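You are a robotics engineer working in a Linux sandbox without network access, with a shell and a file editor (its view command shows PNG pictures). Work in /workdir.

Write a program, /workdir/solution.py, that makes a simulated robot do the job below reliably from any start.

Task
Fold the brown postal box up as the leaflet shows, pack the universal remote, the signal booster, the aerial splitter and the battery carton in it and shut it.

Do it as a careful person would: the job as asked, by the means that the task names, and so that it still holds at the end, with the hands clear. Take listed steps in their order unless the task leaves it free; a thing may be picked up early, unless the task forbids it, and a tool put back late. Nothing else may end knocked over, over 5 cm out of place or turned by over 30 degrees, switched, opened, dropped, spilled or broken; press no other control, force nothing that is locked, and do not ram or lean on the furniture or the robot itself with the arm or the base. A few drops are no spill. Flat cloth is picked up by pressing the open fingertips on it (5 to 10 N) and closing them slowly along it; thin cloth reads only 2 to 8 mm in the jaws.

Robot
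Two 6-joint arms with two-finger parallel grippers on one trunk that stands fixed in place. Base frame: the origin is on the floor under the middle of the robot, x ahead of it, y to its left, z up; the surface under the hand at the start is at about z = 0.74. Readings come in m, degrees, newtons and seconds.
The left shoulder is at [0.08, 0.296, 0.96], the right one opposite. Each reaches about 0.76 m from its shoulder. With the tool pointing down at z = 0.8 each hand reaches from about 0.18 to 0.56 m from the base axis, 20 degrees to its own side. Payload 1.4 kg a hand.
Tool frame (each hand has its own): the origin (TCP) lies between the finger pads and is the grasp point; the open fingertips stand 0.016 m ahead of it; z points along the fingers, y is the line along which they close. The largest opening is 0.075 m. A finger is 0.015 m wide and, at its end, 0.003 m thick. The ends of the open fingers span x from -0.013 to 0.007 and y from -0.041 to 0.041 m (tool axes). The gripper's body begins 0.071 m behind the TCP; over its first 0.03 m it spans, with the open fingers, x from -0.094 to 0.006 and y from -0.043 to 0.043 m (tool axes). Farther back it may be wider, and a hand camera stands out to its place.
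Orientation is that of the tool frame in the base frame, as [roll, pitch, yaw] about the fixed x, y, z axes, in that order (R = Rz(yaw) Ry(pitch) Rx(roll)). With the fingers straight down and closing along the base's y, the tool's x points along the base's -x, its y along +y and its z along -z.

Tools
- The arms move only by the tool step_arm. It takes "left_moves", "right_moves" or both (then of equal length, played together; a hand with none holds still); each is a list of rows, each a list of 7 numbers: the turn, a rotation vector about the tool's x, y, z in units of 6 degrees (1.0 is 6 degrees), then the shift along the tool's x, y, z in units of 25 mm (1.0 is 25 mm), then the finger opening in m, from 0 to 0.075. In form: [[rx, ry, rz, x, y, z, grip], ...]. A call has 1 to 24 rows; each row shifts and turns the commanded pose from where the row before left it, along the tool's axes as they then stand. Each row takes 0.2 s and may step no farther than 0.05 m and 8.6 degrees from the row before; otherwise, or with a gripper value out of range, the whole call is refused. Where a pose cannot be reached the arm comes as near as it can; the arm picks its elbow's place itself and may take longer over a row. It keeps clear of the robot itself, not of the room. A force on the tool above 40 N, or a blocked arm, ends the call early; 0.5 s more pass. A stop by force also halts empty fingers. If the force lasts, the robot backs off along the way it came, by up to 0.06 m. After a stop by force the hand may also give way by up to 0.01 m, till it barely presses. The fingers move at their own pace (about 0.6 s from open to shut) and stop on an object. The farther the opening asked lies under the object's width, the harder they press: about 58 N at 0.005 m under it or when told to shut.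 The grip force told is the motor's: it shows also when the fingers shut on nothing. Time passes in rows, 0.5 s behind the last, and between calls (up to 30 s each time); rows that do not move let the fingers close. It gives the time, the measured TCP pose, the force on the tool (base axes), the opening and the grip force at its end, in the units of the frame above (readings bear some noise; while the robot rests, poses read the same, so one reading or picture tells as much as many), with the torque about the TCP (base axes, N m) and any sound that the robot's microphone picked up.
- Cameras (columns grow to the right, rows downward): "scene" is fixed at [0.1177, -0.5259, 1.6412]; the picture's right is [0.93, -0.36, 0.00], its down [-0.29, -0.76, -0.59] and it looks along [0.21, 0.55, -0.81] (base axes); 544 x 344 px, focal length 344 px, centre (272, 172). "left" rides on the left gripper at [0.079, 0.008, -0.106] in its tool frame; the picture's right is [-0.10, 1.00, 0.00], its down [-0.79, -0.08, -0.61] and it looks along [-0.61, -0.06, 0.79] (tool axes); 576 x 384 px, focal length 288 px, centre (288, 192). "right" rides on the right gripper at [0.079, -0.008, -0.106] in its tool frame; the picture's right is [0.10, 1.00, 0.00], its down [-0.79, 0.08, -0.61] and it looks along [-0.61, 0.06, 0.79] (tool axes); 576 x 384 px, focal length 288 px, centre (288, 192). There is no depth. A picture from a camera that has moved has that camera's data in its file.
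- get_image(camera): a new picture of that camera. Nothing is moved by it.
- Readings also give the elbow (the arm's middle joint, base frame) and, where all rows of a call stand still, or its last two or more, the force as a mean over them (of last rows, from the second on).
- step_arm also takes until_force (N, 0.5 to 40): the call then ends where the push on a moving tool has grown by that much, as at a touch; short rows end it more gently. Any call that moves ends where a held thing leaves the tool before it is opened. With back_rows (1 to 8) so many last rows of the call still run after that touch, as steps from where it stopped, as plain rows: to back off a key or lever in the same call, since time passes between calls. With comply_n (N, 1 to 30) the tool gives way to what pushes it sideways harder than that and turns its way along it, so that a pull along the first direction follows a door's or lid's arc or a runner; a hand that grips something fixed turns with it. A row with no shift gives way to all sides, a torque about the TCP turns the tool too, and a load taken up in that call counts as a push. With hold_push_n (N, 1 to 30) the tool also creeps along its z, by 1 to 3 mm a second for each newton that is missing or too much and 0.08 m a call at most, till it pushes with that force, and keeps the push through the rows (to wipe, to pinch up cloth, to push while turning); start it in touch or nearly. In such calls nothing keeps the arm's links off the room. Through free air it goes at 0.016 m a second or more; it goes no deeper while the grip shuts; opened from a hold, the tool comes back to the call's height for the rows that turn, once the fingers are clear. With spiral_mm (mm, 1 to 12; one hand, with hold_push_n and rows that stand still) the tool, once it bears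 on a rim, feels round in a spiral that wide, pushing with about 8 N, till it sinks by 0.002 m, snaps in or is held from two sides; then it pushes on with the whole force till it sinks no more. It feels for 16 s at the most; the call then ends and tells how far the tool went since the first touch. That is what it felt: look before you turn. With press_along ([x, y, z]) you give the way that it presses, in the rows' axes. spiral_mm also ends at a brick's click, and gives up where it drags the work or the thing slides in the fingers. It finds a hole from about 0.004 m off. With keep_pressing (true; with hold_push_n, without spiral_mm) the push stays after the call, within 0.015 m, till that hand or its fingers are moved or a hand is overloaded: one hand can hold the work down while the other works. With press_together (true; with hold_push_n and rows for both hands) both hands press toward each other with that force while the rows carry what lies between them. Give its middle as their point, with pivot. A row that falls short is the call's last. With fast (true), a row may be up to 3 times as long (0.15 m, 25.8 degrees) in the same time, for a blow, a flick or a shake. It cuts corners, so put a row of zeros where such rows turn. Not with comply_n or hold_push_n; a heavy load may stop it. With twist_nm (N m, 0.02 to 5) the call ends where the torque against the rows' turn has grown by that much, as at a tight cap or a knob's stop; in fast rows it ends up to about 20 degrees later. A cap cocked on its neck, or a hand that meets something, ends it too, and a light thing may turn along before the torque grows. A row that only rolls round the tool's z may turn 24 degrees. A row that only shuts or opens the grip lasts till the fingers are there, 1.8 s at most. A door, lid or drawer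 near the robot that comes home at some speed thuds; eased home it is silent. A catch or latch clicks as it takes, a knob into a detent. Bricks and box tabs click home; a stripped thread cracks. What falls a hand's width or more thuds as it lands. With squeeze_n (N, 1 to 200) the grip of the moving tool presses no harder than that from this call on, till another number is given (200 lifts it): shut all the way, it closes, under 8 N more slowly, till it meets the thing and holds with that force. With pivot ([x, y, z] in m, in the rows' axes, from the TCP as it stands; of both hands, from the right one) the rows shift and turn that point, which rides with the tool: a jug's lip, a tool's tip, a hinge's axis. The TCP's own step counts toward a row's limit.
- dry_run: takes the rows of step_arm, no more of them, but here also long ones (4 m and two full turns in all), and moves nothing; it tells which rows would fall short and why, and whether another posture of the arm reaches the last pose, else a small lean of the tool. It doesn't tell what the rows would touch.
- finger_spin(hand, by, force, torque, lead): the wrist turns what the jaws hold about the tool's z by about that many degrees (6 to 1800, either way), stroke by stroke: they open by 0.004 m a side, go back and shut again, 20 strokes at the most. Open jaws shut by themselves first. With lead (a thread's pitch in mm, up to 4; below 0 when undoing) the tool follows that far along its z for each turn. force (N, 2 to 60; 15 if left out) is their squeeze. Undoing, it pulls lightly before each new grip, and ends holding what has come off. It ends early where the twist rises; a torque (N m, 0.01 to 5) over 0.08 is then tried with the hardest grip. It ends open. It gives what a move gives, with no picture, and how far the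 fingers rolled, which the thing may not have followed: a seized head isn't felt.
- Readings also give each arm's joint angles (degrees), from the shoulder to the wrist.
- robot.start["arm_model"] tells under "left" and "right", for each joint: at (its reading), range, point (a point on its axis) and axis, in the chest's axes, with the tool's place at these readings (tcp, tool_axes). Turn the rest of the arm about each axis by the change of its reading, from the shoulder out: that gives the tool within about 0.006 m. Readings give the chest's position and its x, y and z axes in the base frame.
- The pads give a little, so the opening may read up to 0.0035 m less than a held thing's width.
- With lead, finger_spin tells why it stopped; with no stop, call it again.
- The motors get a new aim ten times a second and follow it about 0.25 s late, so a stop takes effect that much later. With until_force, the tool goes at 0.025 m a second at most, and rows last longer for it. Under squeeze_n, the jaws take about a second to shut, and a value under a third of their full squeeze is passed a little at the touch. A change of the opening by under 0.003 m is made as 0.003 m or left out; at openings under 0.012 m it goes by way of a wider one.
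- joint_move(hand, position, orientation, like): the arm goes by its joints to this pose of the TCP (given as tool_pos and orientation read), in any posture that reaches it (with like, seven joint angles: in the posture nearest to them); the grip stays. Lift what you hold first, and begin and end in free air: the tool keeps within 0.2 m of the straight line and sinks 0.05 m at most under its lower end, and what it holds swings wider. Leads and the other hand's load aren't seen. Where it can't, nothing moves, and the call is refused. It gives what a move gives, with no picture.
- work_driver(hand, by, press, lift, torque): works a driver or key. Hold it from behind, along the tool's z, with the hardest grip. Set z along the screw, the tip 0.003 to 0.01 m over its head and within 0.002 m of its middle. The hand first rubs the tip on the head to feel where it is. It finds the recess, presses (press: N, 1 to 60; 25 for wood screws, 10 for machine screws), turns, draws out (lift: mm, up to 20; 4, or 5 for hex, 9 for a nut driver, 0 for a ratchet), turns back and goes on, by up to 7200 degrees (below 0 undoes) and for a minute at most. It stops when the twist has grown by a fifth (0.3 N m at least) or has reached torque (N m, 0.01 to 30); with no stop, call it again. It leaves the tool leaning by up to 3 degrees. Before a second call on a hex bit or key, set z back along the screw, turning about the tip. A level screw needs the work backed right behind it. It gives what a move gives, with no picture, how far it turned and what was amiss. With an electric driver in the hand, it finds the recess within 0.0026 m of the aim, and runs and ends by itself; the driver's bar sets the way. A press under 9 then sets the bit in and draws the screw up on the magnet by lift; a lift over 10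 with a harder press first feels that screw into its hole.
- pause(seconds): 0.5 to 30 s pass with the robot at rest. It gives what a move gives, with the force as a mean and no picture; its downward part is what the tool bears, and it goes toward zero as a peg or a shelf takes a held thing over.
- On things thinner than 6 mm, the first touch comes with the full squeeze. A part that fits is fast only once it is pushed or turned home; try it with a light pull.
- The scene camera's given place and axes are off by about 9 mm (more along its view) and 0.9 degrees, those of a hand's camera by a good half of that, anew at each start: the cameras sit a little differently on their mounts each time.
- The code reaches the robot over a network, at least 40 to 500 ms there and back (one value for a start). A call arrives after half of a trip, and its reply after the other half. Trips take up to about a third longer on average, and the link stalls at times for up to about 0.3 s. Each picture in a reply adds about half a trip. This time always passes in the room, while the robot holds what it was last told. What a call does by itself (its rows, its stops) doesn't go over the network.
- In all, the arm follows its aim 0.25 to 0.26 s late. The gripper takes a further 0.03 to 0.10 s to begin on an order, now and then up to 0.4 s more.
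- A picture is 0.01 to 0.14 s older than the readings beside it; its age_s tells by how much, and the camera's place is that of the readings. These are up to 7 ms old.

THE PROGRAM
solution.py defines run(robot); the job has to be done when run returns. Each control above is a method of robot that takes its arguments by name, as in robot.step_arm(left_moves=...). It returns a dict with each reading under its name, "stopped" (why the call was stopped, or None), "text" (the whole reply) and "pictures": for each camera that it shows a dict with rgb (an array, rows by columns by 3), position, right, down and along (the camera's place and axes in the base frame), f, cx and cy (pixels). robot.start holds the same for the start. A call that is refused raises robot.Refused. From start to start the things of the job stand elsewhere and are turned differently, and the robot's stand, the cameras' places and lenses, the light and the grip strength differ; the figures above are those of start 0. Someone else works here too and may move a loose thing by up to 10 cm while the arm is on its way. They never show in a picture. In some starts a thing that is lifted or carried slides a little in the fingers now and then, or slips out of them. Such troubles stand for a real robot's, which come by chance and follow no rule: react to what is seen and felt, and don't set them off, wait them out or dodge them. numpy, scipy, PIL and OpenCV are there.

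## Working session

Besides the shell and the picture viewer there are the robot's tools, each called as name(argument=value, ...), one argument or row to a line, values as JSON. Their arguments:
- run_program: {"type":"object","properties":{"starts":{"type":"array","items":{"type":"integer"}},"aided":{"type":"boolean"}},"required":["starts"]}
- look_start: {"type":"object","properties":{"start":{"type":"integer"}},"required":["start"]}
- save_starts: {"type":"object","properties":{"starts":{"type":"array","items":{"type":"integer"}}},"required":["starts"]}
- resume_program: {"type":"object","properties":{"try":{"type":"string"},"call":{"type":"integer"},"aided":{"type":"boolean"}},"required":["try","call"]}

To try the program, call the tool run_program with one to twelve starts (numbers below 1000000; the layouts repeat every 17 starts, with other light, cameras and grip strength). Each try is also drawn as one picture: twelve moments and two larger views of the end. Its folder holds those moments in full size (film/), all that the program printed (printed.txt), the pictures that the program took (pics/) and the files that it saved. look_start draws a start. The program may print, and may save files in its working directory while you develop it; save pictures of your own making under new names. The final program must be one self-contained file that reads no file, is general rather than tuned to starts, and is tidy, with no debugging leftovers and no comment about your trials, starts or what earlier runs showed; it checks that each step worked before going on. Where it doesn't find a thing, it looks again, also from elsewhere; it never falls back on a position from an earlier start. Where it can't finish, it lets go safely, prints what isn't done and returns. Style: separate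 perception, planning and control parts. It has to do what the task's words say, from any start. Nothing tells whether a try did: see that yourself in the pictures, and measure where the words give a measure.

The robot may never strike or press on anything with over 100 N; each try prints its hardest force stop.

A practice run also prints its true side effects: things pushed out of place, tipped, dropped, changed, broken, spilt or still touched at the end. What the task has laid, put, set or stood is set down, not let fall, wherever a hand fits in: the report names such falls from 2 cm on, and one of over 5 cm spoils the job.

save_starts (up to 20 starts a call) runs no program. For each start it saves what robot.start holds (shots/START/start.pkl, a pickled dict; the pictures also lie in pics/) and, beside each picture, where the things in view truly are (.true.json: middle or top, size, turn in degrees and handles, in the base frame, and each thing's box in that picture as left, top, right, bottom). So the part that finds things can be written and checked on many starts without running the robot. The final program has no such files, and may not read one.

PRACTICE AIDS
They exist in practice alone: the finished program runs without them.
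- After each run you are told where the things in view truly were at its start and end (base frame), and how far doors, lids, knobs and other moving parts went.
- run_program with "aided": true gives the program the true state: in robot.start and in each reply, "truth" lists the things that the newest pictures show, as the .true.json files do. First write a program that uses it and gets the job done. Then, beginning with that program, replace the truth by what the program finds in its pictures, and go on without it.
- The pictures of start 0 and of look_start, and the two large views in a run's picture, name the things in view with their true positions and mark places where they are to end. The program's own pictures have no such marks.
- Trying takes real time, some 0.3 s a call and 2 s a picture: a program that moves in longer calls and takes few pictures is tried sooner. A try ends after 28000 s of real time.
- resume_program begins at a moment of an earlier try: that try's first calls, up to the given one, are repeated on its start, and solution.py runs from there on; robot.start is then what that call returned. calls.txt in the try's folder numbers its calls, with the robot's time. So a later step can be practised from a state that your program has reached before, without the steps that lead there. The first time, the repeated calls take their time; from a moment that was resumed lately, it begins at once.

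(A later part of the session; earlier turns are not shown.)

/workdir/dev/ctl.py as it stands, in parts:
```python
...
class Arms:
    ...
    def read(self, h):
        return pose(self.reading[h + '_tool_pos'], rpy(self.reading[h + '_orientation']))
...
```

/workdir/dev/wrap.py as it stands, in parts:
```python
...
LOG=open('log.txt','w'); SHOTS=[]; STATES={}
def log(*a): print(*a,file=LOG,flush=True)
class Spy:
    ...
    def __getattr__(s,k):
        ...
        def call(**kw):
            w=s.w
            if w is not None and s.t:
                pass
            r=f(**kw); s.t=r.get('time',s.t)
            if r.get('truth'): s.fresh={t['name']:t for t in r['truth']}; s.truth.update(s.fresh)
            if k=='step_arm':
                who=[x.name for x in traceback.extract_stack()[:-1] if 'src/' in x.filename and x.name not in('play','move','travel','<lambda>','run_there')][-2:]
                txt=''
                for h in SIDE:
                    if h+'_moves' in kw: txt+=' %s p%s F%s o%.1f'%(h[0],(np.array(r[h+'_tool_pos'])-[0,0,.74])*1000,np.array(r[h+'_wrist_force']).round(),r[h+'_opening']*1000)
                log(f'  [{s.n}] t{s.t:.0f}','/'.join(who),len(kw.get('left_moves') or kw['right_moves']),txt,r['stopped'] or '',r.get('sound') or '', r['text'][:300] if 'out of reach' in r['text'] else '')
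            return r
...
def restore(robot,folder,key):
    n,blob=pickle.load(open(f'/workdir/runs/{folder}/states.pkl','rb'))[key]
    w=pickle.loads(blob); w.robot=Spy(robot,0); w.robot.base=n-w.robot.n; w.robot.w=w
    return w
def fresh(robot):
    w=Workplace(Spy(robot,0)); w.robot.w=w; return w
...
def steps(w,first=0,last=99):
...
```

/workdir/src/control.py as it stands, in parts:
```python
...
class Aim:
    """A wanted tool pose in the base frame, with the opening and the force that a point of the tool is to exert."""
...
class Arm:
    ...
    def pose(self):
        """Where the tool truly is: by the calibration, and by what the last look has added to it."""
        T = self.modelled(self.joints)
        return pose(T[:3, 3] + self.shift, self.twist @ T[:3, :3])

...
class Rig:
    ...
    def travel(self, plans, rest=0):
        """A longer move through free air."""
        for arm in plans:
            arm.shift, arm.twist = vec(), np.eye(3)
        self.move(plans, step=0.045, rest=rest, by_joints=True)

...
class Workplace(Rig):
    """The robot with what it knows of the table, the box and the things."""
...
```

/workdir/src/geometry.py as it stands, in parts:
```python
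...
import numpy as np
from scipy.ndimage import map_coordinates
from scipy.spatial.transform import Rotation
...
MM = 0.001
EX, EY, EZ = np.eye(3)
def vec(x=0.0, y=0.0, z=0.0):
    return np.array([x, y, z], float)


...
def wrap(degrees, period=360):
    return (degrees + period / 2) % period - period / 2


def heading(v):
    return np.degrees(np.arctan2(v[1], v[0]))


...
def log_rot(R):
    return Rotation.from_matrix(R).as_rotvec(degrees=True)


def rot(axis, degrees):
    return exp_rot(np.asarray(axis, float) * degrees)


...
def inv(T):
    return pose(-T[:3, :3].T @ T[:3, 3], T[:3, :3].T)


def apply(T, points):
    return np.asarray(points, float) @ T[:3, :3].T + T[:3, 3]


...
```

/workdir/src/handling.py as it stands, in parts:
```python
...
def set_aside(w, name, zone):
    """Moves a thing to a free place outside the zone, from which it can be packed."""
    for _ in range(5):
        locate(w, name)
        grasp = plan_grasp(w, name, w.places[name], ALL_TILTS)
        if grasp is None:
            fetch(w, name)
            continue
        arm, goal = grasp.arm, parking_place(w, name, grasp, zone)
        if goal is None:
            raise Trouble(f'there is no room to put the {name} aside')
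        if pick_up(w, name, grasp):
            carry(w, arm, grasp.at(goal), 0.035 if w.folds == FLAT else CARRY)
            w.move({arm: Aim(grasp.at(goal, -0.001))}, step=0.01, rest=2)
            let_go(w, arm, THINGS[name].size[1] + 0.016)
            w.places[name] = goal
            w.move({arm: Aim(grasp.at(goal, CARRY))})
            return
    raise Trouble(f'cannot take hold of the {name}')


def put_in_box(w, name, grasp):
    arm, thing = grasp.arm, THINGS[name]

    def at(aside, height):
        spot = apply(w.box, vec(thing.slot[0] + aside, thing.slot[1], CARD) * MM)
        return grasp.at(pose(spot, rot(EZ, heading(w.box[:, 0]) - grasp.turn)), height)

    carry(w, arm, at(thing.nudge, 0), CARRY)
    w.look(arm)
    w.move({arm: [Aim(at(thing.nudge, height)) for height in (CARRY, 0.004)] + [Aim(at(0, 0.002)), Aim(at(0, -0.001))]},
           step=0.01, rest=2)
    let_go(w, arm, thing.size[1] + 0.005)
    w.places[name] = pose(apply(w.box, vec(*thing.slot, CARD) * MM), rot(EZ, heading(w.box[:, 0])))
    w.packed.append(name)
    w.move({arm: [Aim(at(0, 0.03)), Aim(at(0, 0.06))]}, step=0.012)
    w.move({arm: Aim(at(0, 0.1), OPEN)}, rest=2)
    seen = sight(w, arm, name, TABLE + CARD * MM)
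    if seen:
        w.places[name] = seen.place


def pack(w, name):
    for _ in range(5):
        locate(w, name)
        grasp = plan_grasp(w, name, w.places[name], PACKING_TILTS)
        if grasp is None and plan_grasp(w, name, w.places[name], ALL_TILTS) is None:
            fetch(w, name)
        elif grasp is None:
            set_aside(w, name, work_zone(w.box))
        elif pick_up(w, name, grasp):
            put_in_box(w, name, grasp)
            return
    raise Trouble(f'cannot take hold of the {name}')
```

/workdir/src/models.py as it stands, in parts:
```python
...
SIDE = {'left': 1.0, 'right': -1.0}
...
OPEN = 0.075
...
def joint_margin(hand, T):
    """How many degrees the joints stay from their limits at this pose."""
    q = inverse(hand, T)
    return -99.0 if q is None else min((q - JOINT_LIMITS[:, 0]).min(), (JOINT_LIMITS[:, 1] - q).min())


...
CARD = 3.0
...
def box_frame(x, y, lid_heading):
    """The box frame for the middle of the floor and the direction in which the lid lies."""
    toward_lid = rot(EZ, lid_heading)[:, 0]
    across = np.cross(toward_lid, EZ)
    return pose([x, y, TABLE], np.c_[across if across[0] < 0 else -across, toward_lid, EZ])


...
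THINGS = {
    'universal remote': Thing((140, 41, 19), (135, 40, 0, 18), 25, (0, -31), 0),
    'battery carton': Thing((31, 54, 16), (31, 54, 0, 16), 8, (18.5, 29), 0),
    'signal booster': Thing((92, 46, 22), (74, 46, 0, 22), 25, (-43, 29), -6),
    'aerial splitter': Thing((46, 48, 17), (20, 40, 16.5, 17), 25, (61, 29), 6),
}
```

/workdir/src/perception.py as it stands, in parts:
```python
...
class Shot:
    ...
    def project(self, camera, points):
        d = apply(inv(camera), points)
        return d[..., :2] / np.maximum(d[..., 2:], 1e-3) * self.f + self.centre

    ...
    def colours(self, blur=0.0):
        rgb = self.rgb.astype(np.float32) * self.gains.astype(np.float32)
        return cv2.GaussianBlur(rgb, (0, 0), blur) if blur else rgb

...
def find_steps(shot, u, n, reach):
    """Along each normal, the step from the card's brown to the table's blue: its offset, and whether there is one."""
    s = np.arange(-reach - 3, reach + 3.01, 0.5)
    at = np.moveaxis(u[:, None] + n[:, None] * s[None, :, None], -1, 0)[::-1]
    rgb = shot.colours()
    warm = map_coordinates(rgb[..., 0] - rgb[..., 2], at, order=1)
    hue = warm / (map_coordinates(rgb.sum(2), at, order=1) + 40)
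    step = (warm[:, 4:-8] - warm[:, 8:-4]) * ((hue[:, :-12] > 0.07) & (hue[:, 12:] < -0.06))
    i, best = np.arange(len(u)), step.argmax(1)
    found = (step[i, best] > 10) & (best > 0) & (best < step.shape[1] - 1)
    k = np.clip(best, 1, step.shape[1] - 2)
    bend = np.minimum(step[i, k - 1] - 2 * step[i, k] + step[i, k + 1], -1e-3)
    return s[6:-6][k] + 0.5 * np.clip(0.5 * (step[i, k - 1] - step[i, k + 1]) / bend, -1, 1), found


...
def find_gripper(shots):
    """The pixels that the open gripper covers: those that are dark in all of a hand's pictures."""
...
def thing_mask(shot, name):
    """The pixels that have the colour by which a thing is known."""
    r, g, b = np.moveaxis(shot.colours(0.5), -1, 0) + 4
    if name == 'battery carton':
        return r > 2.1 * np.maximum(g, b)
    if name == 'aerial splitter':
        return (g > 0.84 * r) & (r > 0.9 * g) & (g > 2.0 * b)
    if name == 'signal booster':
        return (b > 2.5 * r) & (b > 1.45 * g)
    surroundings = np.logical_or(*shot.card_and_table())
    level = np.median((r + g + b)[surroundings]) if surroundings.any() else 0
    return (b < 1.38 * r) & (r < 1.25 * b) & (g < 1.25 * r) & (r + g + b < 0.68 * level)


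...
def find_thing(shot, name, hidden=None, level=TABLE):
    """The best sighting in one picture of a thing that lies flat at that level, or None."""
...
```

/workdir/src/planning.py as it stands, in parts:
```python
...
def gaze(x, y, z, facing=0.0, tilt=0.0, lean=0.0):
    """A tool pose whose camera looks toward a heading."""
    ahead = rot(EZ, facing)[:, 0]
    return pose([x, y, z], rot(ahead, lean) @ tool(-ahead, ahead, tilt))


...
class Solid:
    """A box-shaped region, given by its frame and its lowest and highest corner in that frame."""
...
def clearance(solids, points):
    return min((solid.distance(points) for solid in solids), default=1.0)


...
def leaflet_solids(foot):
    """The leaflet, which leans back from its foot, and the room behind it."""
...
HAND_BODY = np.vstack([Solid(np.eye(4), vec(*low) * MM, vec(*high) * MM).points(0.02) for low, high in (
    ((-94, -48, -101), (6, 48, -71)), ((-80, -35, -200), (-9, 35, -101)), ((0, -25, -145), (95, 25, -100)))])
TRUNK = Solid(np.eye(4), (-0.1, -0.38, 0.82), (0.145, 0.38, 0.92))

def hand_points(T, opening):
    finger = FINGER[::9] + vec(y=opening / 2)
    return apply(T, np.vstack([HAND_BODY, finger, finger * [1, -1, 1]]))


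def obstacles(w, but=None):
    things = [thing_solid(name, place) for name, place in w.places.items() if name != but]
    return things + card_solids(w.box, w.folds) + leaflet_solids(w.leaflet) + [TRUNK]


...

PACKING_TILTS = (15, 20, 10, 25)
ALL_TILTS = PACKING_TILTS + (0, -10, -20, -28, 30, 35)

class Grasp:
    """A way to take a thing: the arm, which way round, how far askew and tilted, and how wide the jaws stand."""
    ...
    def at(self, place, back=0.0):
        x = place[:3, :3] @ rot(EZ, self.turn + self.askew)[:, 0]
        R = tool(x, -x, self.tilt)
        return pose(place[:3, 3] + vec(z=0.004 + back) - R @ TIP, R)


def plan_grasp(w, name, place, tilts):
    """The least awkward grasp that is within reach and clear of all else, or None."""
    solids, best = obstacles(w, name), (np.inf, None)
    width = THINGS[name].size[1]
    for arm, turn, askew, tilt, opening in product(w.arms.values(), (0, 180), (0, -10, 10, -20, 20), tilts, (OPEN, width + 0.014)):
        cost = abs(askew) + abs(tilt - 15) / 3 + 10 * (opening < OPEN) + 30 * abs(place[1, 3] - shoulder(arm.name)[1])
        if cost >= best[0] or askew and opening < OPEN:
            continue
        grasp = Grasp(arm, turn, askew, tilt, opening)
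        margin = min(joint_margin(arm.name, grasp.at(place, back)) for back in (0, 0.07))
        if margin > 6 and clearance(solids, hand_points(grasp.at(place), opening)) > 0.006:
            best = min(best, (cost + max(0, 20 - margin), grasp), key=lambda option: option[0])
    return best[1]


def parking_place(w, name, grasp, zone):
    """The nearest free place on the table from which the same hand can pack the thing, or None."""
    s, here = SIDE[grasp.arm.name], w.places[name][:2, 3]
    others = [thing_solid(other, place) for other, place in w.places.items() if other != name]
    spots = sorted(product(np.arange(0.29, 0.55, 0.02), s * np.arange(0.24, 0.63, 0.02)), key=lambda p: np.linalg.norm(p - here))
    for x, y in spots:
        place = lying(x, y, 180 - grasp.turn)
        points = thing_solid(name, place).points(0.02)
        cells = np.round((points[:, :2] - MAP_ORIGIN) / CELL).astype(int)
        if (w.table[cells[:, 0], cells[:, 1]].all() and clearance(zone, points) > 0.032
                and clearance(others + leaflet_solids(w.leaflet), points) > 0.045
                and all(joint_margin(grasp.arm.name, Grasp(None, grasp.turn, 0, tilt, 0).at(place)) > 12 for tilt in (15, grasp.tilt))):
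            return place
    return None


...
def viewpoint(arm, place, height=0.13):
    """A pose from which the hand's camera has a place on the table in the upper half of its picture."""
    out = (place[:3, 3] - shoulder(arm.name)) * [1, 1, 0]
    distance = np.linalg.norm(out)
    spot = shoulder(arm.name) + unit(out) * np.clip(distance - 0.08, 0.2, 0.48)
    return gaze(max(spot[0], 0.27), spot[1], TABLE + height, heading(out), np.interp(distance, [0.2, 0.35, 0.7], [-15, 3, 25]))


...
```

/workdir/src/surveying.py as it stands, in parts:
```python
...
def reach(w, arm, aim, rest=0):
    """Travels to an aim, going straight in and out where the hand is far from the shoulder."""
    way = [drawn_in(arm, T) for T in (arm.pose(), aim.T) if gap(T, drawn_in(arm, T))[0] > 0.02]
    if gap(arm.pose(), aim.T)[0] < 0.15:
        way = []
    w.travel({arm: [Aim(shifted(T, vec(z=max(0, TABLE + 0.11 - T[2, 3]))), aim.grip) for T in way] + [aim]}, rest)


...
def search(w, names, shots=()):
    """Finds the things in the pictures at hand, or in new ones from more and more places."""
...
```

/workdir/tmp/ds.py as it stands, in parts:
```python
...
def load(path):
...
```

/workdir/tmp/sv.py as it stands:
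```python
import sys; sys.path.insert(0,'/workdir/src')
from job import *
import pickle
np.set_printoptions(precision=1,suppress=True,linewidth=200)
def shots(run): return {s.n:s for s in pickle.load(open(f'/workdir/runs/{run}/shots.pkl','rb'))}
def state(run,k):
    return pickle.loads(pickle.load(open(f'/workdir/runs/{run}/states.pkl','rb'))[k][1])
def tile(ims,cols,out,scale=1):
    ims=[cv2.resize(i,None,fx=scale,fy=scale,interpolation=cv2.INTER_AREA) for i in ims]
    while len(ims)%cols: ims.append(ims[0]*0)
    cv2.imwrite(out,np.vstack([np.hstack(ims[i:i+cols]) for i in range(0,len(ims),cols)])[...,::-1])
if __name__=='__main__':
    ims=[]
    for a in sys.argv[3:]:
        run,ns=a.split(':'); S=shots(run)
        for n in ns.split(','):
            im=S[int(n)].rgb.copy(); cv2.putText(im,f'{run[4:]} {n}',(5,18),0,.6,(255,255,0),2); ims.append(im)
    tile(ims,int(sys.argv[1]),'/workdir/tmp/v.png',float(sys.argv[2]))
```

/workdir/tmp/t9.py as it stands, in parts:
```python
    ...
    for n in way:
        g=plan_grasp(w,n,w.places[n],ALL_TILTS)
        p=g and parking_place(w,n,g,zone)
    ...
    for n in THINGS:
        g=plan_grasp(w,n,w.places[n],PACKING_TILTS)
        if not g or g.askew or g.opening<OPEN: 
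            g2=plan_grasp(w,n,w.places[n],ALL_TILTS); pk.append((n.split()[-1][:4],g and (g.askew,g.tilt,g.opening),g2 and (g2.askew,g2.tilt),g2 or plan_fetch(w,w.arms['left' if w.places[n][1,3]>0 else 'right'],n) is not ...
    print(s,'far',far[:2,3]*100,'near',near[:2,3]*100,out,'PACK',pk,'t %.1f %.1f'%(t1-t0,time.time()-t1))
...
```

View /workdir/tmp/v.png

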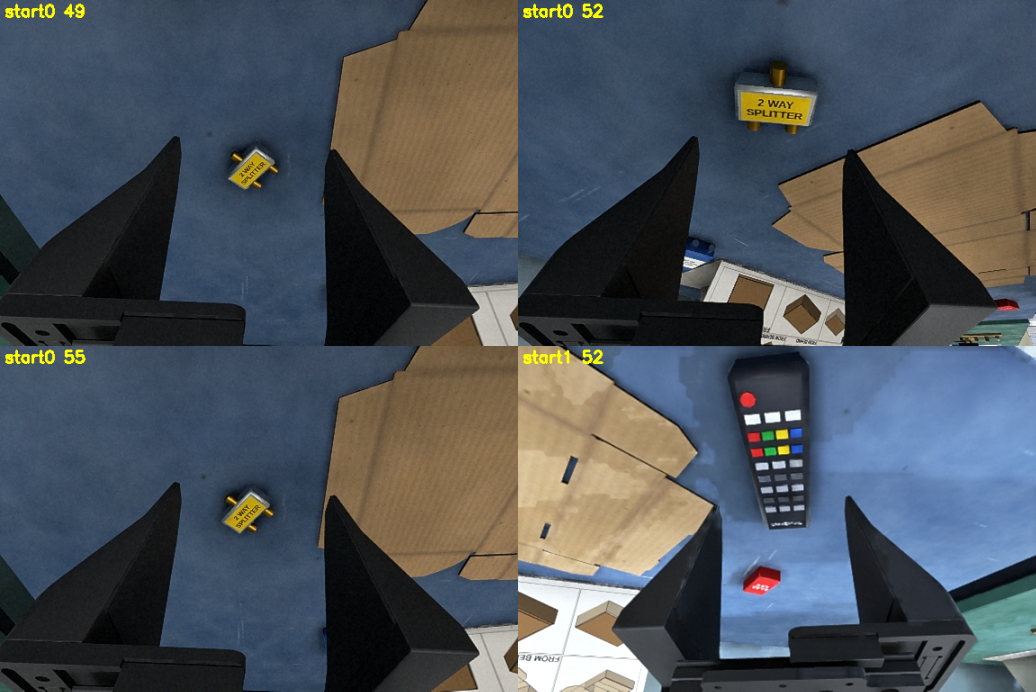

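```bash
cd /workdir/tmp && cat > t10.py <<'EOF'
from sv import *
S=shots('042_start0'); ims=[]
for n in (49,52,55,61):
    s=S[n]; m=thing_mask(s,'aerial splitter'); ys,xs=np.nonzero(m); cy,cx=int(np.median(ys)),int(np.median(xs))
    c=s.colours(0.5)+4; ratio=np.clip((c[...,1]/c[...,0]-0.6)*600,0,255).astype(np.uint8)
    sl=np.s_[cy-55:cy+55,cx-60:cx+60]
    ims+=[s.rgb[sl],np.dstack([m*255]*3).astype(np.uint8)[sl],np.dstack([ratio]*3)[sl]]
    print(s.gains, np.percentile((c[...,1]/c[...,0])[c[...,1]>2*c[...,2]],[10,25,50,75,90])*100)
tile(ims,6,'v.png',1.6)
EOF
python3 t10.py
cat > /workdir/solution.py <<'EOF'
import sys; sys.path.insert(0,'/workdir/dev')
from wrap import *
def run(robot):
    w=Workplace(robot); a=w.arms['left']
    w.travel({a:Aim(gaze(.36,.3,.9)),w.arms['right']:Aim(gaze(.3,-.4,.95))})
    def ok(T):
        rows=[];last=a.commanded
        for P in (pose([.36,T[1,3],T[2,3]],T[:3,:3]),T):
            D=inv(last)@P; rows.append([*(log_rot(D[:3,:3])/6).tolist(),*(D[:3,3]/.025).tolist(),.075]); last=P
        t=robot.dry_run(left_moves=rows)['text']; ok.t=t
        return 'short' not in t or 'no row' in t.lower() or 'none' in t.lower()
    print(ok(gaze(.35,.3,.8)),ok.t[:200],file=LOG); print(ok(gaze(.17,.3,.76,0,15)),ok.t[:400],file=LOG)
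    for z,tilt,face in ((.76,0,0),(.76,15,0),(.76,25,0),(.76,-20,0),(.82,15,0),(.88,0,0),(.76,15,60),(.76,0,90)):
        row=[]
        for y in (0,.1,.2,.3,.4,.5):
            lo,hi=.12,.36
            for _ in range(6):
                m=(lo+hi)/2
                if ok(gaze(m,y,z,face,tilt)): hi=m
                else: lo=m
            row.append(round(hi*1000))
        print(z,tilt,face,row,file=LOG,flush=True)
EOF
```

```text
[1. 1. 1.] [73.  77.9 82.5 83.4 84.6]
[1. 1. 1.] [71.6 76.9 82.  83.  84.6]
[1. 1. 1.] [73.1 78.  82.3 83.5 84.9]
[1. 1. 1.] [72.9 77.8 82.4 83.5 84.7]
```

View /workdir/tmp/v.png

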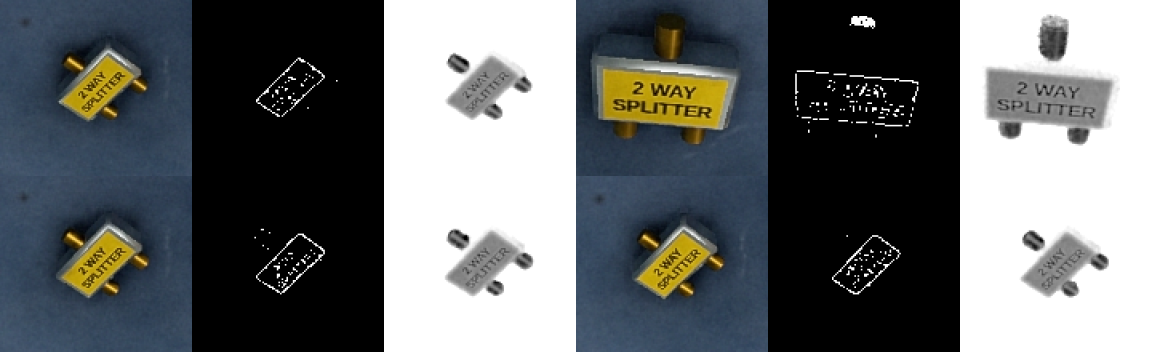

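run_program(
  starts=[1],
)

```text
start 1: the program ran to its end; ended at 17 s after 291 calls; force stops 0; side effects: none; picture: runs/043_start1/film.png
truly, at the start (base frame, m): brown postal box middle [0.376, 0.072, 0.741], turned 159.0 degrees; universal remote middle [0.28, 0.308, 0.749], turned 118.0 degrees; brown postal box inside top [0.375, 0.07, 0.743], turned 159.0 degrees; signal booster middle [0.454, -0.416, 0.751], turned 97.0 degrees; aerial splitter middle [0.278, -0.353, 0.748], turned 133.0 degrees; battery carton middle [0.478, 0.362, 0.748], turned -97.0 degrees; brown postal box lid middle [0.301, -0.121, 0.741], turned to 0.0 degrees (shut 90.0, open 0.0); brown postal box lid flap middle [0.266, -0.211, 0.741], turned to 0.0 degrees (shut 90.0, open 0.0); brown postal box left lid wing middle [0.408, -0.166, 0.741], turned to 0.0 degrees (shut 90.0, open 0.0); brown postal box back wall middle [0.337, -0.027, 0.741], turned to -0.0 degrees (shut 90.0, open 0.0); brown postal box right lid wing middle [0.192, -0.082, 0.741], turned to 0.0 degrees (shut 90.0, open 0.0); brown postal box left back ear middle [0.455, -0.072, 0.741], turned to 0.0 degrees (shut 90.0, open 0.0); brown postal box right back ear middle [0.22, 0.019, 0.741], turned to 0.0 degrees (shut 90.0, open 0.0); brown postal box right side middle [0.258, 0.118, 0.741], turned to 0.0 degrees (shut 90.0, open 0.0); brown postal box right front ear middle [0.297, 0.218, 0.741], turned to -0.0 degrees (shut 90.0, open 0.0); brown postal box left side middle [0.493, 0.026, 0.741], turned to 0.0 degrees (shut 90.0, open 0.0)
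truly, at the end (base frame, m): brown postal box middle [0.376, 0.072, 0.741], turned 159.0 degrees; universal remote middle [0.28, 0.308, 0.749], turned 118.0 degrees; brown postal box inside top [0.375, 0.07, 0.743], turned 159.0 degrees; signal booster middle [0.454, -0.416, 0.751], turned 97.0 degrees; aerial splitter middle [0.278, -0.353, 0.748], turned 133.0 degrees; battery carton middle [0.478, 0.362, 0.748], turned -97.0 degrees; brown postal box right front ear middle [0.297, 0.218, 0.741], turned to -0.0 degrees (shut 90.0, open 0.0); brown postal box inner wall middle [0.434, 0.222, 0.741], turned to -0.0 degrees (shut 90.0, open 0.0); brown postal box wall top middle [0.425, 0.197, 0.741], turned to -0.0 degrees (shut 90.0, open 0.0); brown postal box front wall middle [0.414, 0.171, 0.741], turned to -0.0 degrees (shut 90.0, open 0.0); brown postal box right side middle [0.258, 0.118, 0.741], turned to 0.0 degrees (shut 90.0, open 0.0); brown postal box lid flap middle [0.266, -0.211, 0.741], turned to 0.0 degrees (shut 90.0, open 0.0); brown postal box left front ear middle [0.532, 0.126, 0.741], turned to -0.0 degrees (shut 90.0, open 0.0); brown postal box left lid wing middle [0.408, -0.166, 0.741], turned to 0.0 degrees (shut 90.0, open 0.0); brown postal box left side middle [0.493, 0.026, 0.741], turned to 0.0 degrees (shut 90.0, open 0.0); brown postal box lid middle [0.301, -0.121, 0.741], turned to 0.0 degrees (shut 90.0, open 0.0)
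truly, parts that move: brown postal box lid turns from 90 (shut) to 0 (open) degrees: 0 at the start, 0 to 0 on the way, 0 at the end; brown postal box lid flap turns from 90 (shut) to 0 (open) degrees: 0 at the start, 0 to 0 on the way, 0 at the end; brown postal box left lid wing turns from 90 (shut) to 0 (open) degrees: 0 at the start, 0 to 0 on the way, 0 at the end; brown postal box back wall turns from 90 (shut) to 0 (open) degrees: -0 at the start, -0 to -0 on the way, -0 at the end; brown postal box right lid wing turns from 90 (shut) to 0 (open) degrees: 0 at the start, 0 to 0 on the way, 0 at the end; brown postal box left back ear turns from 90 (shut) to 0 (open) degrees: 0 at the start, 0 to 0 on the way, 0 at the end; brown postal box right back ear turns from 90 (shut) to 0 (open) degrees: 0 at the start, 0 to 0 on the way, 0 at the end; brown postal box right side turns from 90 (shut) to 0 (open) degrees: 0 at the start, 0 to 0 on the way, 0 at the end
```

```bash
cd /workdir/runs && cat 043_start1/log.txt
```

```text
True every row is in reach
False left hand would fall short: row 2 (row 2: the arm would meet the robot's body; short by 0.122 m and 0.0 degrees; no clear posture reaches the last pose from here; it does with the tool turned by [0.0, 30.0, 0.0] degrees about the base axes)
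0.76 0 0 [169, 172, 191, 202, 176, 124]
0.76 15 0 [292, 292, 292, 292, 292, 124]
0.76 25 0 [308, 308, 308, 308, 308, 124]
0.76 -20 0 [157, 157, 157, 157, 157, 124]
0.82 15 0 [180, 180, 180, 236, 180, 124]
0.88 0 0 [124, 124, 124, 221, 124, 124]
0.76 15 60 [248, 244, 244, 244, 244, 244]
0.76 0 90 [360, 345, 225, 225, 225, 124]
```

```bash
cd /workdir
cd tmp && cat > t11.py <<'EOF'
from sv import *
cal=pickle.load(open('cal.pkl','rb'))
for s in range(9):
    sh,T,B,arms=cal[s]; t=T['aerial splitter']
    for x in sh:
        if x.name!='right': continue
        u=x.project(x.camera,np.array(t['centre'])); d=np.linalg.norm(x.camera[:3,3]-t['centre'])
        if not(30<u[0]<540 and 30<u[1]<350): continue
        r,g,b=np.moveaxis(x.colours(0.5)[int(u[1])-30:int(u[1])+30,int(u[0])-30:int(u[0])+30]+4,-1,0)
        m=(g>2*b)&(r>.9*g)
        if m.sum()>60: print(s,m.sum(),np.percentile((g/r)[m],[5,15,30,50,75,90])*100,np.percentile((g/b)[m],[25,75]),np.percentile(r[m],75)); break
EOF
python3 t11.py
```

```text
0 532 [72.4 77.9 81.  84.4 85.5 86.8] [3.1 6.3] 201.9837
1 592 [82.  86.9 88.6 89.7 90.5 91. ] [2.8 4.5] 210.60345
2 210 [78.7 82.1 84.5 85.8 87.3 88.2] [2.5 7.3] 209.91074
3 296 [86.4 87.7 89.1 89.9 90.6 91.4] [2.8 6. ] 220.92296
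4 325 [72.6 78.  82.2 87.1 88.4 89.6] [3.  6.8] 221.10725
5 197 [86.1 87.2 88.  89.2 90.  91.1] [2.9 7.4] 235.95874
6 703 [75.5 80.2 82.5 84.2 85.2 86. ] [3.  5.9] 229.3989
7 260 [77.  81.4 85.4 87.5 88.7 89.9] [2.6 8.1] 190.28094
8 290 [72.9 76.8 87.6 91.1 92.9 93.9] [2.7 6. ] 216.44974
```

```bash
cd /workdir && python3 - <<'EOF'
p='src/perception.py'; s=open(p).read()
s=s.replace("""        return (g > 0.84 * r) & (r > 0.9 * g) & (g > 2.0 * b)
""","""        count, blobs = cv2.connectedComponents(((g > 0.7 * r) & (r > 0.9 * g) & (g > 2.0 * b)).astype(np.uint8))
        label_hue = np.r_[9, ndimage.median(g / r, blobs, np.arange(1, count + 1))[:-1]]
        return g / r > np.maximum(label_hue - 0.04, 0.77)[blobs]      # the brass connectors are a little redder
""").replace("map_coordinates(","ndimage.map_coordinates(")
open(p,'w').write(s)
p='src/geometry.py'; s=open(p).read()
s=s.replace("from scipy.ndimage import map_coordinates","from scipy import ndimage"); open(p,'w').write(s)
p='src/planning.py'; s=open(p).read()
s=s.replace("((-94, -48, -101), (6, 48, -71)), ((-80, -35, -200), (-9, 35, -101)), ((0, -25, -145), (95, 25, -100)))])","((-94, -60, -101), (6, 60, -71)), ((-80, -35, -200), (-9, 35, -101)), ((0, -25, -145), (98, 25, -100)))])")
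s=s.replace("TRUNK = Solid(np.eye(4), (-0.1, -0.38, 0.82), (0.145, 0.38, 0.92))","TRUNK = [Solid(np.eye(4), (-0.1, -0.47, 0.78), (0.168, 0.47, 0.862)), Solid(np.eye(4), (-0.1, -0.37, 0.86), (0.13, 0.37, 1.05))]")
s=s.replace("leaflet_solids(w.leaflet) + [TRUNK]","leaflet_solids(w.leaflet) + TRUNK")
s=s.replace("PACKING_TILTS = (15, 20, 10, 25)\nALL_TILTS = PACKING_TILTS + (0, -10, -20, -28, 30, 35)","TILTS = (15, 10, 20, 5, 25, 0, 30, 35, -10, -20, -28)")
s=s.replace('''def plan_grasp(w, name, place, tilts):
    """The least awkward grasp that is within reach and clear of all else, or None."""
    solids, best = obstacles(w, name), (np.inf, None)
    width = THINGS[name].size[1]
    for arm, turn, askew, tilt, opening in product(w.arms.values(), (0, 180), (0, -10, 10, -20, 20), tilts, (OPEN, width + 0.014)):
''','''def slot(w, name, turn, aside=0.0):
    """The thing's place in the box, turned so that the tool's x points toward the robot there."""
    x, y = THINGS[name].slot
    return pose(apply(w.box, vec(x + aside, y, CARD) * MM), rot(EZ, heading(w.box[:, 0]) - turn))


def packing_tilts(w, name):
    """The tilts at which the hand fits between the walls and stays clear of the robot."""
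    place = slot(w, name, 0, THINGS[name].nudge)
    return [tilt for tilt in TILTS
            if 5 <= tilt <= 25 and clearance(TRUNK, hand_points(Grasp(None, 0, 0, tilt, 0).at(place), 0)) > 0.006]


def plan_grasp(w, name, tilts=TILTS):
    """The least awkward grasp that is within reach and clear of all else, or None."""
    solids, best = obstacles(w, name), (np.inf, None)
    place, width = w.places[name], THINGS[name].size[1]
    for arm, turn, askew, tilt, opening in product(w.arms.values(), (0, 180), (0, -10, 10, -20, 20), tilts, (OPEN, width + 0.014)):
''')
s=s.replace("if margin > 6 and clearance(solids, hand_points(grasp.at(place), opening)) > 0.006:","if margin > 6 and all(clearance(solids, hand_points(grasp.at(place, up), opening)) > 0.006 for up in (0, 0.02)):")
s=s.replace("np.arange(0.29, 0.55, 0.02)","np.arange(0.31, 0.55, 0.02)")
s=s.replace("                and all(joint_margin(grasp.arm.name, Grasp(None, grasp.turn, 0, tilt, 0).at(place)) > 12 for tilt in (15, grasp.tilt))):",
"                and all(joint_margin(grasp.arm.name, T) > 12 and clearance(TRUNK, hand_points(T, 0)) > 0.006 for T in poses)):")
s=s.replace("        cells = np.round(","        poses = [Grasp(None, grasp.turn, 0, tilt, 0).at(place) for tilt in (15, grasp.tilt)]\n        cells = np.round(")
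s=s.replace("np.clip(distance - 0.08, 0.2, 0.48)","np.clip(distance - 0.03, 0.22, 0.48)").replace("has a place on the table in the upper half of its picture","has a good view of a place on the table")
s=s.replace("np.interp(distance, [0.2, 0.35, 0.7], [-15, 3, 25])","np.interp(distance, [0.2, 0.5, 0.75], [0, 12, 38])")
open(p,'w').write(s)
p='src/handling.py'; s=open(p).read()
s=s.replace("plan_grasp(w, name, w.places[name], ALL_TILTS)","plan_grasp(w, name)").replace("plan_grasp(w, name, w.places[name], PACKING_TILTS)","plan_grasp(w, name, packing_tilts(w, name))")
s=s.replace("""        spot = apply(w.box, vec(thing.slot[0] + aside, thing.slot[1], CARD) * MM)
        return grasp.at(pose(spot, rot(EZ, heading(w.box[:, 0]) - grasp.turn)), height)
""","""        return grasp.at(slot(w, name, grasp.turn, aside), height)
""").replace("pose(apply(w.box, vec(*thing.slot, CARD) * MM), rot(EZ, heading(w.box[:, 0])))","slot(w, name, grasp.turn)")
open(p,'w').write(s)
p='dev/wrap.py'; s=open(p).read()
s=s.replace("r['text'][:300] if 'out of reach' in r['text'] else ''","re.search(r'.*out of reach.*',r['text']).group(0)[:300] if 'out of reach' in r['text'] else ''"); open(p,'w').write(s)
EOF
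cat > solution.py <<'EOF'
import sys; sys.path.insert(0,'/workdir/dev')
from wrap import *
def run(robot):
    steps(fresh(robot))
EOF
cd tmp; sed -i 's/plan_grasp(w,n,w.places\[n\],ALL_TILTS)/plan_grasp(w,n)/; s/plan_grasp(w,n,w.places\[n\],PACKING_TILTS)/plan_grasp(w,n,packing_tilts(w,n))/; s/g2 or plan_fetch/g2 is None and plan_fetch/' t9.py; python3 t9.py | cut -c25-210
cat > t12.py <<'EOF'
from sv import *
cal=pickle.load(open('cal.pkl','rb'))
for s in range(9):
    sh,T,B,arms=cal[s]; t=T['aerial splitter']; tb=T['brown postal box']; G=B@inv(box_frame(*tb['centre'][:2],tb['yaw']+90)); out=[]
    for h in SIDE:
        own=[x for x in sh if x.name==h]; hid=find_gripper(own)
        for x in own:
            f=find_thing(x,'aerial splitter',hid)
            if f and f.quality>1: out.append('%.0f:%.0f'%(f.quality,np.linalg.norm((f.place[:3,3]-apply(G,t['centre']))[:2])/MM))
    print(s,*out)
S=shots('042_start0')
for n in (49,52,55,61): f=find_thing(S[n],'aerial splitter'); print(f.quality,f.overlap,f.place[:2,3]/MM)
EOF
python3 t12.py
```

```text
.5  3. ] [('spli', ('r', 0, 15, 75), [37.0, -38.0])] PACK [('cart', None, (0, -10), False)] t 0.2 0.3
.5  3. ] [] PACK [('remo', (10, 5, 0.075), (0, 0), False)] t 0.1 0.1
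.5  1.5] [] PACK [('spli', None, None, True)] t 0.2 0.2
.5  3. ] [] PACK [] t 0.2 0.1
.5  0. ] [('remo', ('l', 0, 15, 75), [41.0, 32.0])] PACK [] t 0.2 0.1
.5  3. ] [('boos', ('r', 0, 15, 75), [35.0, -38.0])] PACK [('cart', (10, 25, 0.075), (0, 35), False), ('spli', (-10, 20, 0.075), (-10, 35), False)] t 0.1 0.4
.5  3. ] [('boos', ('r', 0, 15, 75), [39.0, -38.0]), ('spli', ('r', 0, 15, 75), [31.0, -48.0])] PACK [] t 0.2 0.7
.5  0. ] [('cart', ('l', 0, 15, 75), [39.0, 30.0])] PACK [('remo', None, (-10, 35), False)] t 0.2 0.2
.5  3. ] [('cart', ('l', 0, 15, 75), [31.0, 30.0])] PACK [('spli', None, (0, 30), False)] t 0.2 0.2
.5  3. ] [] PACK [('remo', None, None, True)] t 0.2 0.2
9.5 -1.5] [('remo', ('l', 0, 30, 75), [39.0, 42.0]), ('boos', ('r', 0, 15, 75), [55.0, -26.0]), ('spli', ('r', 0, 15, 75), [35.0, -32.0])] PACK [] t 0.2 0.4
9.5  3. ] [] PACK [] t 0.1 0.1
0.5  3. ] [('cart', ('l', 0, -10, 75), [31.0, 30.0])] PACK [] t 0.2 0.2
8.5  3. ] [] PACK [] t 0.2 0.1
9.5  1.5] [] PACK [] t 0.2 0.1
9.5  3. ] [('cart', ('l', 0, -10, 75), [37.0, 38.0]), ('spli', ('r', 0, 15, 75), [43.0, -38.0])] PACK [] t 0.2 0.4
9.5  3. ] [('remo', ('l', 0, 15, 75), [41.0, 32.0])] PACK [('boos', None, (0, 35), False)] t 0.1 0.2
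0 6:4 4:15 13:2 16:2 15:3 12:3 26:0
1 1:4 1:9 10:5 7:10 11:2 13:2 1:10 2:2 18:3
2 5:2
3 1:15 8:8 2:13 7:0 15:1 8:4 20:1
4 8:4 2:14 9:2 18:1 9:2 1:3 20:1
5 7:1 11:1 7:2 7:2
6 3:2 6:2 14:4 12:4 10:1 5:3 15:2 27:1
7 4:18 4:21 8:3 19:1 12:1 17:2
8 6:1 5:5 3:2 4:1
18.767313028219807 0.8927374301675978 [ 363.1 -323.7]
39.68105068592025 0.948728636932055 [ 361.8 -324.7]
22.578436753917664 0.9331103678929766 [ 362.8 -324.6]
21.84814832015659 0.9241758241758242 [ 362.7 -324.9]
```

run_program(
  starts=[0,1],
  aided=true,
)

```text
start 0: the program ran to its end; ended at 707 s after 421 calls; force stops 0; side effects: none; picture: runs/044_start0/film.png
truly, at the start (base frame, m): brown postal box middle [0.321, 0.082, 0.741], turned -177.0 degrees; universal remote middle [0.435, 0.46, 0.749], turned -163.0 degrees; brown postal box inside top [0.321, 0.081, 0.743], turned -177.0 degrees; signal booster middle [0.614, -0.173, 0.751], turned -76.0 degrees; aerial splitter middle [0.363, -0.322, 0.748], turned 140.0 degrees; battery carton middle [0.243, 0.437, 0.748], turned -157.0 degrees; brown postal box inner wall middle [0.312, 0.244, 0.741], turned to -0.0 degrees (shut 90.0, open 0.0); brown postal box wall top middle [0.314, 0.216, 0.741], turned to -0.0 degrees (shut 90.0, open 0.0); brown postal box lid flap middle [0.337, -0.221, 0.741], turned to 0.0 degrees (shut 90.0, open 0.0); brown postal box front wall middle [0.315, 0.188, 0.741], turned to -0.0 degrees (shut 90.0, open 0.0); brown postal box left front ear middle [0.441, 0.196, 0.741], turned to -0.0 degrees (shut 90.0, open 0.0); brown postal box right front ear middle [0.189, 0.183, 0.741], turned to -0.0 degrees (shut 90.0, open 0.0); brown postal box left side middle [0.447, 0.089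, 0.741], turned to 0.0 degrees (shut 90.0, open 0.0); brown postal box right side middle [0.195, 0.075, 0.741], turned to 0.0 degrees (shut 90.0, open 0.0); brown postal box right lid wing middle [0.217, -0.134, 0.741], turned to 0.0 degrees (shut 90.0, open 0.0); brown postal box lid middle [0.332, -0.125, 0.741], turned to 0.0 degrees (shut 90.0, open 0.0)
truly, at the end (base frame, m): brown postal box middle [0.387, 0.043, 0.741], turned -179.0 degrees; universal remote middle [0.383, 0.074, 0.752], turned 91.0 degrees; brown postal box inside top [0.387, 0.041, 0.743], turned -179.0 degrees; signal booster middle [0.43, 0.011, 0.754], turned -90.0 degrees; aerial splitter middle [0.322, 0.012, 0.751], turned 91.0 degrees; battery carton middle [0.371, 0.016, 0.751], turned -180.0 degrees; brown postal box wall top middle [0.386, 0.122, 0.791], turned to 89.2 degrees (shut 90.0, open 0.0); brown postal box back wall middle [0.388, -0.04, 0.766], turned to 87.4 degrees (shut 90.0, open 0.0); brown postal box lid flap middle [0.386, 0.113, 0.772], turned to 87.6 degrees (shut 90.0, open 0.0); brown postal box front wall middle [0.386, 0.125, 0.766], turned to 89.4 degrees (shut 90.0, open 0.0); brown postal box inner wall middle [0.386, 0.118, 0.767], turned to 89.9 degrees (shut 90.0, open 0.0); brown postal box lid middle [0.387, 0.036, 0.791], turned to 92.0 degrees (shut 90.0, open 0.0); brown postal box left side middle [0.489, 0.044, 0.766], turned to 89.8 degrees (shut 90.0, open 0.0); leaflet middle [0.673, 0.108, 0.873], turned -81.0 degrees
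truly, parts that move: brown postal box inner wall turns from 90 (shut) to 0 (open) degrees: -0 at the start, -0 to 110.6 on the way, 89.9 at the end; brown postal box wall top turns from 90 (shut) to 0 (open) degrees: -0 at the start, -0 to 97.6 on the way, 89.2 at the end; brown postal box lid flap turns from 90 (shut) to 0 (open) degrees: 0 at the start, 0 to 122 on the way, 87.6 at the end; brown postal box front wall turns from 90 (shut) to 0 (open) degrees: -0 at the start, -0.1 to 90.5 on the way, 89.4 at the end; brown postal box left front ear turns from 90 (shut) to 0 (open) degrees: -0 at the start, -71.9 to 160.2 on the way, 89.6 at the end; brown postal box right front ear turns from 90 (shut) to 0 (open) degrees: -0 at the start, -61.8 to 168.6 on the way, 89.6 at the end; brown postal box left side turns from 90 (shut) to 0 (open) degrees: 0 at the start, 0 to 158.9 on the way, 89.8 at the end; brown postal box right side turns from 90 (shut) to 0 (open) degrees: 0 at the start, 0 to 155.8 on the way, 89.2 at the end
OK 13 box(386,41,-89) inner=90 flap=88 rim=89 front=89 fear+=90 fear-=90 lid=92 wing+=91 wing-=98 side+=89 back=87 side-=90 bear+=89 bear-=91 mote[  3.5 -31.1  12. ]/0 rton[16.5 26.7 11. ]/-1 ster[-42.4  32.7  14. ]/-1 tter[65.5 29.9 11. ]/0

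start 1: the program ran to its end; ended at 140 s after 102 calls; force stops 0; side effects: none; picture: runs/044_start1/film.png
truly, at the start (base frame, m): brown postal box middle [0.376, 0.072, 0.741], turned 159.0 degrees; universal remote middle [0.28, 0.308, 0.749], turned 118.0 degrees; brown postal box inside top [0.375, 0.07, 0.743], turned 159.0 degrees; signal booster middle [0.454, -0.416, 0.751], turned 97.0 degrees; aerial splitter middle [0.278, -0.353, 0.748], turned 133.0 degrees; battery carton middle [0.478, 0.362, 0.748], turned -97.0 degrees; brown postal box lid middle [0.301, -0.121, 0.741], turned to 0.0 degrees (shut 90.0, open 0.0); brown postal box lid flap middle [0.266, -0.211, 0.741], turned to 0.0 degrees (shut 90.0, open 0.0); brown postal box left lid wing middle [0.408, -0.166, 0.741], turned to 0.0 degrees (shut 90.0, open 0.0); brown postal box back wall middle [0.337, -0.027, 0.741], turned to -0.0 degrees (shut 90.0, open 0.0); brown postal box right lid wing middle [0.192, -0.082, 0.741], turned to 0.0 degrees (shut 90.0, open 0.0); brown postal box left back ear middle [0.455, -0.072, 0.741], turned to 0.0 degrees (shut 90.0, open 0.0); brown postal box right back ear middle [0.22, 0.019, 0.741], turned to 0.0 degrees (shut 90.0, open 0.0); brown postal box right side middle [0.258, 0.118, 0.741], turned to 0.0 degrees (shut 90.0, open 0.0); brown postal box right front ear middle [0.297, 0.218, 0.741], turned to -0.0 degrees (shut 90.0, open 0.0); brown postal box left side middle [0.493, 0.026, 0.741], turned to 0.0 degrees (shut 90.0, open 0.0)
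truly, at the end (base frame, m): brown postal box middle [0.351, 0.058, 0.742], turned 176.0 degrees; universal remote middle [0.298, 0.33, 0.749], turned 92.0 degrees; brown postal box inside top [0.351, 0.057, 0.743], turned 176.0 degrees; battery carton middle [0.478, 0.362, 0.748], turned -97.0 degrees; brown postal box lid middle [0.337, -0.148, 0.741], turned to 0.0 degrees (shut 90.0, open 0.0); brown postal box front wall middle [0.358, 0.164, 0.742], turned to 0.0 degrees (shut 90.0, open 0.0); brown postal box back wall middle [0.344, -0.048, 0.742], turned to -0.0 degrees (shut 90.0, open 0.0); brown postal box right side middle [0.225, 0.067, 0.742], turned to 0.0 degrees (shut 90.0, open 0.0); brown postal box wall top middle [0.36, 0.192, 0.742], turned to -0.0 degrees (shut 90.0, open 0.0); brown postal box right lid wing middle [0.222, -0.144, 0.742], turned to 0.1 degrees (shut 90.0, open 0.0); brown postal box lid flap middle [0.331, -0.245, 0.742], turned to 0.1 degrees (shut 90.0, open 0.0); brown postal box right front ear middle [0.233, 0.174, 0.742], turned to 0.0 degrees (shut 90.0, open 0.0); brown postal box inner wall middle [0.362, 0.22, 0.742], turned to -0.0 degrees (shut 90.0, open 0.0); brown postal box left lid wing middle [0.453, -0.159, 0.742], turned to 0.1 degrees (shut 90.0, open 0.0); brown postal box right back ear middle [0.219, -0.039, 0.742], turned to 0.0 degrees (shut 90.0, open 0.0); brown postal box left back ear middle [0.47, -0.055, 0.742], turned to 0.0 degrees (shut 90.0, open 0.0)
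truly, parts that move: brown postal box lid turns from 90 (shut) to 0 (open) degrees: 0 at the start, 0 to 0 on the way, 0 at the end; brown postal box lid flap turns from 90 (shut) to 0 (open) degrees: 0 at the start, 0 to 0.1 on the way, 0.1 at the end; brown postal box left lid wing turns from 90 (shut) to 0 (open) degrees: 0 at the start, 0 to 0.1 on the way, 0.1 at the end; brown postal box back wall turns from 90 (shut) to 0 (open) degrees: -0 at the start, -0 to -0 on the way, -0 at the end; brown postal box right lid wing turns from 90 (shut) to 0 (open) degrees: 0 at the start, 0 to 0.1 on the way, 0.1 at the end; brown postal box left back ear turns from 90 (shut) to 0 (open) degrees: 0 at the start, 0 to 0 on the way, 0 at the end; brown postal box right back ear turns from 90 (shut) to 0 (open) degrees: 0 at the start, 0 to 0 on the way, 0 at the end; brown postal box right side turns from 90 (shut) to 0 (open) degrees: 0 at the start, 0 to 0 on the way, 0 at the end
FAILED 1 raising the far side Trouble('the box does not slide to its place') [('far_side', 18), ('settle', 14), ('bring_box', 71)]
```

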